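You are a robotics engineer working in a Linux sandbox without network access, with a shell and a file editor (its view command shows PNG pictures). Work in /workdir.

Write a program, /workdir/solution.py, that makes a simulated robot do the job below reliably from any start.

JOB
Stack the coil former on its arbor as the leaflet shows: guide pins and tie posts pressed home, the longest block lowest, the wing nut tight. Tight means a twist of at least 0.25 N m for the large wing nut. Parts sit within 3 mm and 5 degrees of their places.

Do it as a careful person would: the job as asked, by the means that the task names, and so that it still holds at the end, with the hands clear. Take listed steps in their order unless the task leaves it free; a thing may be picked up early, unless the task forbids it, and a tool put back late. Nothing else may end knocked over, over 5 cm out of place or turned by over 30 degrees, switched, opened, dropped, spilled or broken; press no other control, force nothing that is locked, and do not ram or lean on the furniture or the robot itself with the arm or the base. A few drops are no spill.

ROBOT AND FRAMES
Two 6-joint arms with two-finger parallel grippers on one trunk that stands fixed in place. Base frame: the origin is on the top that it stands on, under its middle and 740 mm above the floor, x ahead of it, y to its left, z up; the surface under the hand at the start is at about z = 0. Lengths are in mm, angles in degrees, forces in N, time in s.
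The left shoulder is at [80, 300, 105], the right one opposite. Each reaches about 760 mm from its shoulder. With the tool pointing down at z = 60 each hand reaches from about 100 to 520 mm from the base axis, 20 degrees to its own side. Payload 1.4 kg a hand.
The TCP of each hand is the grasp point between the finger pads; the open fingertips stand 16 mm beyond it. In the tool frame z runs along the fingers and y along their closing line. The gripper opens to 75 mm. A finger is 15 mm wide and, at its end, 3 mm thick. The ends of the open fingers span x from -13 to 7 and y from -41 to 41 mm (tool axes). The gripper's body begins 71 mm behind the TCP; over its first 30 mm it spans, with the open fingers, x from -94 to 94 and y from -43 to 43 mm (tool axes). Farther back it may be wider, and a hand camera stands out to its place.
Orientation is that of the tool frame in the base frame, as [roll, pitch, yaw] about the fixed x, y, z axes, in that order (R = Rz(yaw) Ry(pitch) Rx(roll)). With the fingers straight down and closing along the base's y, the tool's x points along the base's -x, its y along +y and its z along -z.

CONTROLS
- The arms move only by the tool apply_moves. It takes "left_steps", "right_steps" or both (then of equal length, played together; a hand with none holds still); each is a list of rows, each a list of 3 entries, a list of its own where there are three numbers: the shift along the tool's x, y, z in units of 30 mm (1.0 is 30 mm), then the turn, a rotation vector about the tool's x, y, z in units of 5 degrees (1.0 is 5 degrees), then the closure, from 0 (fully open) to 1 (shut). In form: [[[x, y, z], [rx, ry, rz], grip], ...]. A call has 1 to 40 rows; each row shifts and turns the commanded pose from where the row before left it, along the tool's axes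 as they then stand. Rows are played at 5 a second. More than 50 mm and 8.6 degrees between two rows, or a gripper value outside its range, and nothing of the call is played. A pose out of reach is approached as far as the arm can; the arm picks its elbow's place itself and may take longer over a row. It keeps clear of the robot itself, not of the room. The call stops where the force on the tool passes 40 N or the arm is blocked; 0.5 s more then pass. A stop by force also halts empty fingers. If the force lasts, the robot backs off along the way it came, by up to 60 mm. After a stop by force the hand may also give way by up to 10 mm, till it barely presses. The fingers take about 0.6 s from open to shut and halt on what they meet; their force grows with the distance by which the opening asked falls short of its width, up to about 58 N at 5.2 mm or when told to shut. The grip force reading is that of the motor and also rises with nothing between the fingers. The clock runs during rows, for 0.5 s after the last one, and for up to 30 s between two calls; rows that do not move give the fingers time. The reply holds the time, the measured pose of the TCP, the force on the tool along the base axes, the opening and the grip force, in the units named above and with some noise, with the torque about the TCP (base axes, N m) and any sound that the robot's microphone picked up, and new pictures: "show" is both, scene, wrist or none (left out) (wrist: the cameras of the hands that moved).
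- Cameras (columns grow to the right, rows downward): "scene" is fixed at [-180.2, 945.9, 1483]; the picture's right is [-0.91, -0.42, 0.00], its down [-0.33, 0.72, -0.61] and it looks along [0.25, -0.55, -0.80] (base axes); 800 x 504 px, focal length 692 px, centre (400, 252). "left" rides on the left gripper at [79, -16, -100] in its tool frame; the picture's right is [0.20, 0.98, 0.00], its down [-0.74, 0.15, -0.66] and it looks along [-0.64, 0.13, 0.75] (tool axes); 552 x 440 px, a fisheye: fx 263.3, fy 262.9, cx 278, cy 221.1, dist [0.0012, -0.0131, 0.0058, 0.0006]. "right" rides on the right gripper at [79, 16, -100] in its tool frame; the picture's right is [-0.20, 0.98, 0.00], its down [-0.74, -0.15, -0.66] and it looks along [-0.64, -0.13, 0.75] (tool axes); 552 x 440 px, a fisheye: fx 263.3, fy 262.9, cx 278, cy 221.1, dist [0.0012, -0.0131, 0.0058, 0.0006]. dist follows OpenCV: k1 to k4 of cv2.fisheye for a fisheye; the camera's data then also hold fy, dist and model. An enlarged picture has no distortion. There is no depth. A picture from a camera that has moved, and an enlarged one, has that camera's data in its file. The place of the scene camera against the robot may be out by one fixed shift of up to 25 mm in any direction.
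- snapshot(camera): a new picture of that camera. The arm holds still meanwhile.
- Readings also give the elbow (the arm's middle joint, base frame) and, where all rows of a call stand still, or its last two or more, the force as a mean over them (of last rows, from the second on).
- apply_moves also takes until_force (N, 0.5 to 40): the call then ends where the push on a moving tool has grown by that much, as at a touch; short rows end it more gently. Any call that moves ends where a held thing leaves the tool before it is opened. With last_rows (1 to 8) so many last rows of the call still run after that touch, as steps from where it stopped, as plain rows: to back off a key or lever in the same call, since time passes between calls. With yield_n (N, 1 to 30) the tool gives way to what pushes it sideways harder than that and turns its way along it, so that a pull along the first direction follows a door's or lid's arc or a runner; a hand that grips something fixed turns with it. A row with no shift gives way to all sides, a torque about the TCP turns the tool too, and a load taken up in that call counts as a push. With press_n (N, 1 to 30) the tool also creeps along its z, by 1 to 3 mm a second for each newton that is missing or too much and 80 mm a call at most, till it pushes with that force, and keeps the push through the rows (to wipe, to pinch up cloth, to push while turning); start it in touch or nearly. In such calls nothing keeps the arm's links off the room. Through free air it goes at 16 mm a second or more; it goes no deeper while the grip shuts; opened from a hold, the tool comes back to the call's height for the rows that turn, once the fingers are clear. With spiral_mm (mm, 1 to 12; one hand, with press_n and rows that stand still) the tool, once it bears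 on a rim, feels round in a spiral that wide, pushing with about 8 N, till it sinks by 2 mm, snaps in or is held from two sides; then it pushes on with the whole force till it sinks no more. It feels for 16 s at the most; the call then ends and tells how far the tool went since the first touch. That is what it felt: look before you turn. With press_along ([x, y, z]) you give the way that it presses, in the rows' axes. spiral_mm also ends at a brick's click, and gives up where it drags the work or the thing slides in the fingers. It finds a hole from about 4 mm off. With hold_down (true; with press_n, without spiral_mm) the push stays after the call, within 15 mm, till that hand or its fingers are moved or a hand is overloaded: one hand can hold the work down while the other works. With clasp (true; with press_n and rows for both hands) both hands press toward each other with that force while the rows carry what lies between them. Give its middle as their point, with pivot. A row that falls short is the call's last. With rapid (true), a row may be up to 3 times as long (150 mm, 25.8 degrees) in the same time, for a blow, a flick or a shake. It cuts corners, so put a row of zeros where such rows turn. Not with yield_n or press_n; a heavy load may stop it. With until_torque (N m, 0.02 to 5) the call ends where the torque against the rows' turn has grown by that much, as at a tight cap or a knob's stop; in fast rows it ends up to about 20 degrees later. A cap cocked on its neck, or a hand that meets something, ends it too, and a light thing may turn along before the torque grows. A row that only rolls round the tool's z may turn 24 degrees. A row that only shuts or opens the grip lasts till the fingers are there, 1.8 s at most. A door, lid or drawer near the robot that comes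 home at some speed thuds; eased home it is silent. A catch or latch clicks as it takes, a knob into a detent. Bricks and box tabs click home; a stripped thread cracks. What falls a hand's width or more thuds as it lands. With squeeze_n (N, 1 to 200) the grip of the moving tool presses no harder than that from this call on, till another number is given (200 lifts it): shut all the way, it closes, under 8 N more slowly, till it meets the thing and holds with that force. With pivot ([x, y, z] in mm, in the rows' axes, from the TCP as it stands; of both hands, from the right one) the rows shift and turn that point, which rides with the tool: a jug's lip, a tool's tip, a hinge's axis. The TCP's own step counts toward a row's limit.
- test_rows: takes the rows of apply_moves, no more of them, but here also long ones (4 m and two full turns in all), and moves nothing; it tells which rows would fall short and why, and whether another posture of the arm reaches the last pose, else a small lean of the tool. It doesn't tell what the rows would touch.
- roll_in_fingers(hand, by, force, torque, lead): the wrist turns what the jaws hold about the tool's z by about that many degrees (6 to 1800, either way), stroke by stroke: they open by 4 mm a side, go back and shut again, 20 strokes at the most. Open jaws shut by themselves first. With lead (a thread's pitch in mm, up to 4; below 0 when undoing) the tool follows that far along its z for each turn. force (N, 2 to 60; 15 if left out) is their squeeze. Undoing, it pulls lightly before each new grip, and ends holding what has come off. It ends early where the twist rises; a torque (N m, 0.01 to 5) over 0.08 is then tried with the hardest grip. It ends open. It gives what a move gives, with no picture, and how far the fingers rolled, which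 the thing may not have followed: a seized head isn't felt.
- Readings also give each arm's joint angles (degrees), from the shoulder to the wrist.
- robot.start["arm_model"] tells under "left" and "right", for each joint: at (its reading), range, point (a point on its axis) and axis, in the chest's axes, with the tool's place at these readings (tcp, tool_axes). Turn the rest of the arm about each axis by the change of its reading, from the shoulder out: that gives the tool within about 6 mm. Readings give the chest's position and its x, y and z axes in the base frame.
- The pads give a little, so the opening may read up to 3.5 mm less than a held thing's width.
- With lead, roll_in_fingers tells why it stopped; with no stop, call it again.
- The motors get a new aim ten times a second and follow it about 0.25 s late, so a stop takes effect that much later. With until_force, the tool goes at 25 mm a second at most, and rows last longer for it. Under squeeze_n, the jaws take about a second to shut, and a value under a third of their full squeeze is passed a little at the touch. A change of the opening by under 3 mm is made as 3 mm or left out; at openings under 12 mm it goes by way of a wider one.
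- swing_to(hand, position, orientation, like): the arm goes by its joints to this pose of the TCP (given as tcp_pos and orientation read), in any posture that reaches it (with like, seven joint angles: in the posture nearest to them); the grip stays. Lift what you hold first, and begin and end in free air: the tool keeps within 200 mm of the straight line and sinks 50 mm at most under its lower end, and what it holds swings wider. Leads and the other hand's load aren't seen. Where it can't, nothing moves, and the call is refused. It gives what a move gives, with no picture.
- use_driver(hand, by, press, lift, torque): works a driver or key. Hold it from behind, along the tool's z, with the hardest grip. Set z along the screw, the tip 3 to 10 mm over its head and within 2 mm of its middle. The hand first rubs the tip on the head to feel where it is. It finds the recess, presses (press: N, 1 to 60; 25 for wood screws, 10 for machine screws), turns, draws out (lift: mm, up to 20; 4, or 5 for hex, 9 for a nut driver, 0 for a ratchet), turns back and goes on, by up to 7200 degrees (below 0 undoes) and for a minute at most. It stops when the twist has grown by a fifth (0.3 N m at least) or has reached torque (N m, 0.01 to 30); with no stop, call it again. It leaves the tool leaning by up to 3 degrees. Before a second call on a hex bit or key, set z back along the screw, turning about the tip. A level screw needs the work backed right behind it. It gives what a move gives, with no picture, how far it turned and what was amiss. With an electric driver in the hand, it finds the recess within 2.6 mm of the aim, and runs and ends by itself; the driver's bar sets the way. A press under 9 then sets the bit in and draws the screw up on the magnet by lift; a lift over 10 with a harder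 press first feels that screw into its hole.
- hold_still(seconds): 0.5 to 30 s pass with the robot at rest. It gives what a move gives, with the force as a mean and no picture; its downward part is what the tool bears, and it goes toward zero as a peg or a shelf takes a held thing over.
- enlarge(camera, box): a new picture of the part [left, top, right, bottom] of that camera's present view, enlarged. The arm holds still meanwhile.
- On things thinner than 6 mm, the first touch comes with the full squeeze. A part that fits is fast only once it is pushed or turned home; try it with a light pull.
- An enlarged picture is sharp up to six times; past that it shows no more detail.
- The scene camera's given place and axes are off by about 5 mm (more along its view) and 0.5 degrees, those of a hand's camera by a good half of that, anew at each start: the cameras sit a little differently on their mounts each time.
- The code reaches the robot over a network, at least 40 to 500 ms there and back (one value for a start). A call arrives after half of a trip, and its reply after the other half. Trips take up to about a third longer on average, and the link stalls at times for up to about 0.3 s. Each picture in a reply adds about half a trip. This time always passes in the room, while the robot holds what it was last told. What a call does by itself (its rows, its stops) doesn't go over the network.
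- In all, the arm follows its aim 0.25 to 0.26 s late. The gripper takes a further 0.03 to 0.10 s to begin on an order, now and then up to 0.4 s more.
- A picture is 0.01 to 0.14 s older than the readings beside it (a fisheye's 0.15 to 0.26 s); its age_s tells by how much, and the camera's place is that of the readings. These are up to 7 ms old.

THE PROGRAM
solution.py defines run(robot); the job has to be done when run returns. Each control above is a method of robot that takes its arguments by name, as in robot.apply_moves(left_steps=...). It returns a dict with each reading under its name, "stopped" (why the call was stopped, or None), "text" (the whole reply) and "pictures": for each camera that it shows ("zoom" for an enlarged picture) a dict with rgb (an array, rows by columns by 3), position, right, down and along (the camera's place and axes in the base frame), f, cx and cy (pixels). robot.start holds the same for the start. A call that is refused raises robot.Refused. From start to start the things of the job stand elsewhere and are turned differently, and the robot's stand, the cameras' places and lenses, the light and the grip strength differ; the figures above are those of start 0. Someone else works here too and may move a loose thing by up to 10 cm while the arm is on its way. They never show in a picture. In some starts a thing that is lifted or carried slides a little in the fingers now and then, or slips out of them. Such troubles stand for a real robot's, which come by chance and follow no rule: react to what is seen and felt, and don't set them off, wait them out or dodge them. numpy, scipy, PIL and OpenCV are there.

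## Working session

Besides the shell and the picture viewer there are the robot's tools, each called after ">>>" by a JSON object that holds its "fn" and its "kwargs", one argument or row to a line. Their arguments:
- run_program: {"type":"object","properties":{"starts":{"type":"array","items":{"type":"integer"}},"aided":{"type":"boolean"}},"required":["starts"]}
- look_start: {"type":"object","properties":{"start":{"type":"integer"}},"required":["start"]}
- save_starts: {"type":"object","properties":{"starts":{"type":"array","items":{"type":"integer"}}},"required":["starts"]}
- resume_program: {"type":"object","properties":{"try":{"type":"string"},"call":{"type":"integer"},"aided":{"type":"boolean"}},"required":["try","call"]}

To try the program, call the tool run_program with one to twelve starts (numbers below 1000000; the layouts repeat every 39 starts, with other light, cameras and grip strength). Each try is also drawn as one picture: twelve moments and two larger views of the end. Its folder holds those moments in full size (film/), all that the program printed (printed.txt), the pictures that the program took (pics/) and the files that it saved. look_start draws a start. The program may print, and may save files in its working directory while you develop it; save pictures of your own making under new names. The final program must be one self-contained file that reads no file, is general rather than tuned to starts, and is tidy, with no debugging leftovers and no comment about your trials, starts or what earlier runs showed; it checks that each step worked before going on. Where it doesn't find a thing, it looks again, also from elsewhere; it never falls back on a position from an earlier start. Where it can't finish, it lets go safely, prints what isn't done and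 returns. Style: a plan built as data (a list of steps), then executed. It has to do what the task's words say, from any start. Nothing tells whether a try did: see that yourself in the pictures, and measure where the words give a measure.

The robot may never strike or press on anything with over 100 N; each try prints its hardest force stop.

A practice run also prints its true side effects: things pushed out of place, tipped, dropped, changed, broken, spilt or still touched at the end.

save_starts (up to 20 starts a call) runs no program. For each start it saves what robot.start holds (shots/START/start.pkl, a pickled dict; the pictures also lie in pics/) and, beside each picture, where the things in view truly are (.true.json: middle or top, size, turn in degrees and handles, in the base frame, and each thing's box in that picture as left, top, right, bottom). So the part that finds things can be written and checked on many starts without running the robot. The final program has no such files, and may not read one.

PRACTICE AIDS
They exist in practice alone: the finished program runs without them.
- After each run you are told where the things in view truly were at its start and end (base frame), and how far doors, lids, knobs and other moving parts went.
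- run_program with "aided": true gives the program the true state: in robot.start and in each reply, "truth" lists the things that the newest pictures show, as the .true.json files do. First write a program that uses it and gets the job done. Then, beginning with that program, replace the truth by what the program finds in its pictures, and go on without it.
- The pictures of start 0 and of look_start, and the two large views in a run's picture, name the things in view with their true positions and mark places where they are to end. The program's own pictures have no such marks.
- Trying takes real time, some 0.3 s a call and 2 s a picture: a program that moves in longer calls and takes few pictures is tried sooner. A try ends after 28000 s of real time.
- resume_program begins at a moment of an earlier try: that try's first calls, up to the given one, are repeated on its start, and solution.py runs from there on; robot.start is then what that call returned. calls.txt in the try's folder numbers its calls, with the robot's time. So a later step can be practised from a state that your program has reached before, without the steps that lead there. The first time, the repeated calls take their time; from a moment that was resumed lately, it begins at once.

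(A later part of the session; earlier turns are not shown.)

View /workdir/tmp/s.png

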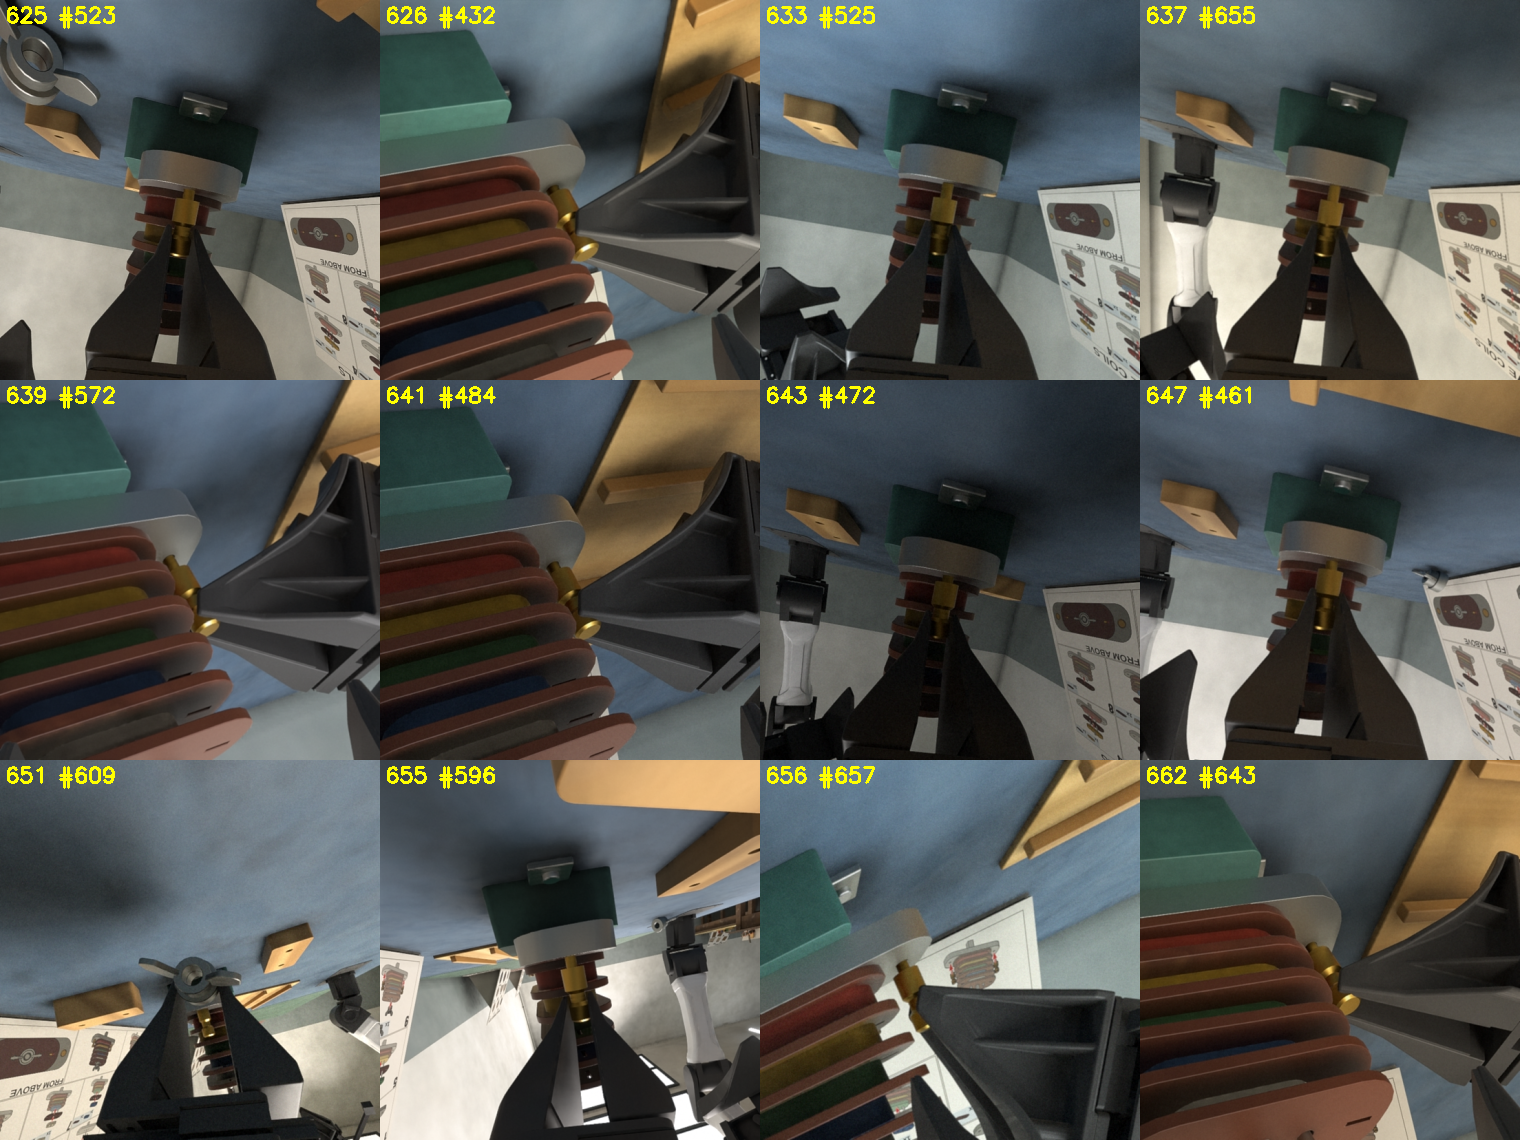

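View /workdir/tmp/s2.png

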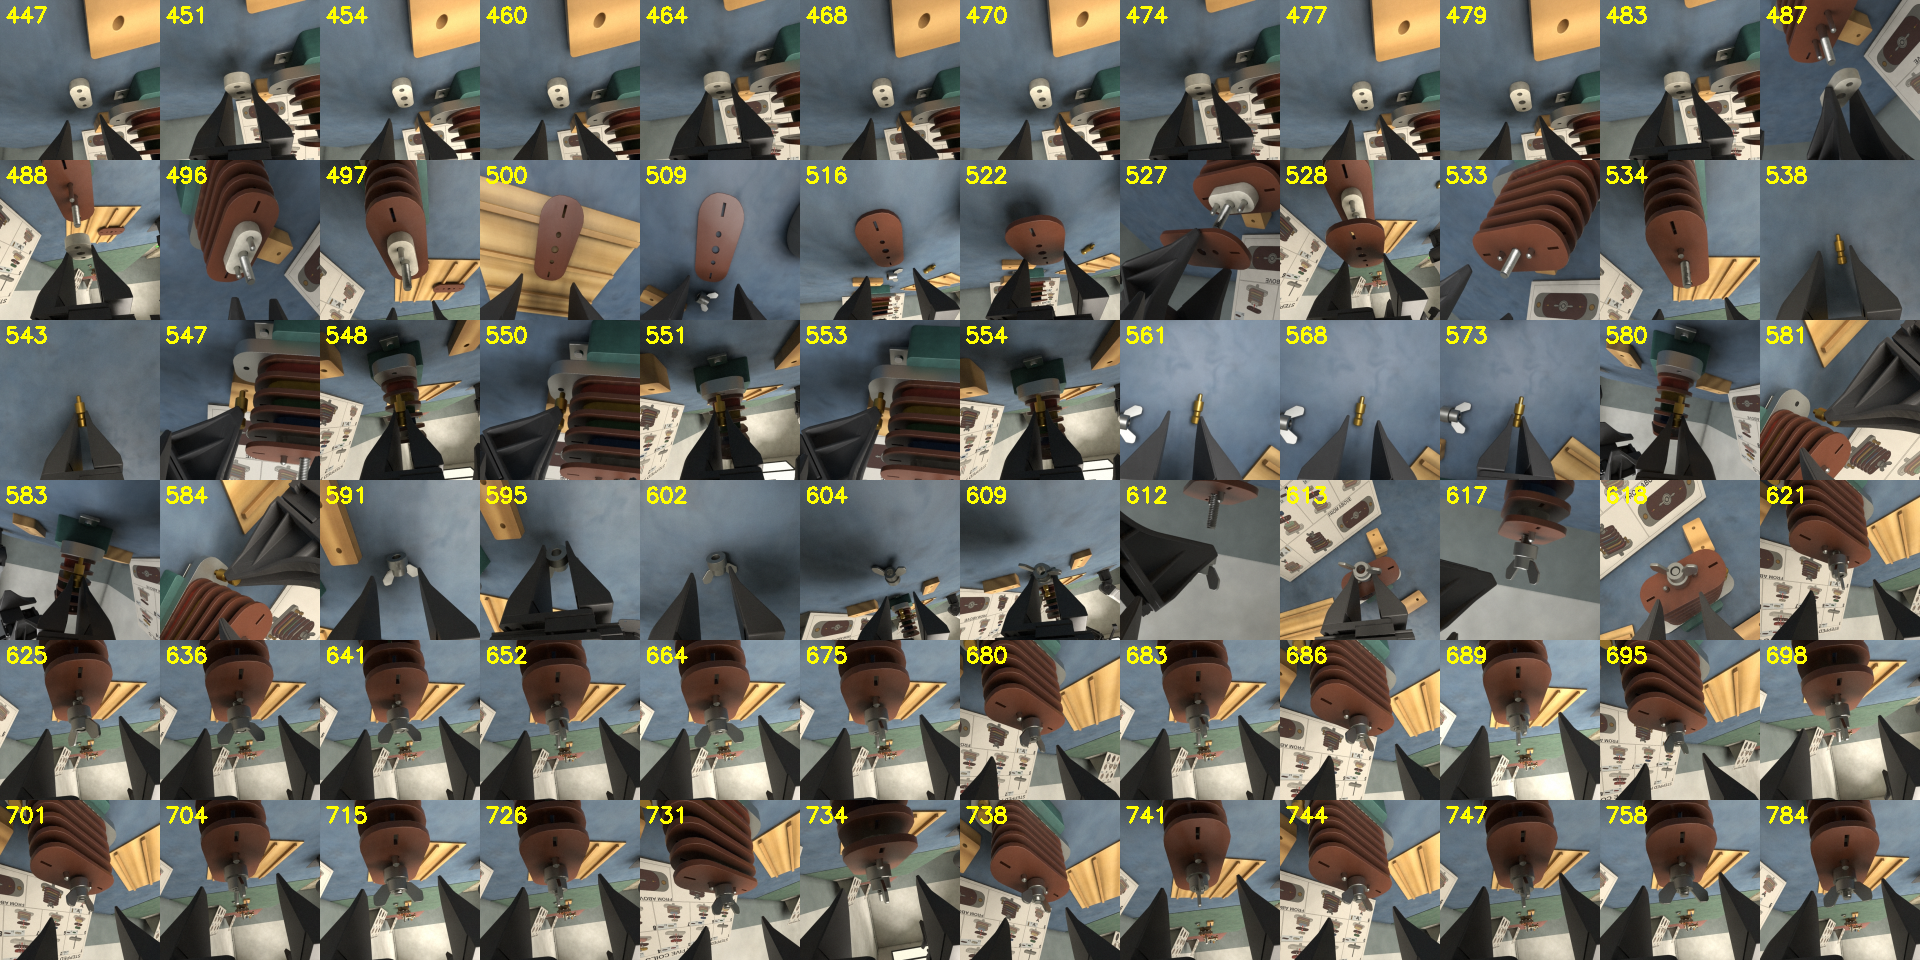

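```bash
cd /workdir; cmp solution.py tmp/solution_044.py && python3 -m py_compile solution.py && echo "identical to the tested file"; grep -n -i "truth\|debug\|pickle\|imwrite\|/workdir\|start [0-9]\|layout\|experiment" solution.py; grep -n "print(" solution.py; awk 'length>120' solution.py | wc -l
```

```text
identical to the tested file
2404:            print(f"Setback: {setback}.")
2415:        print("The coil former is stacked and its nut is tight.")
2418:        print(f"Stopped: {setback}. Not done: {', '.join(left)}.")
0
```

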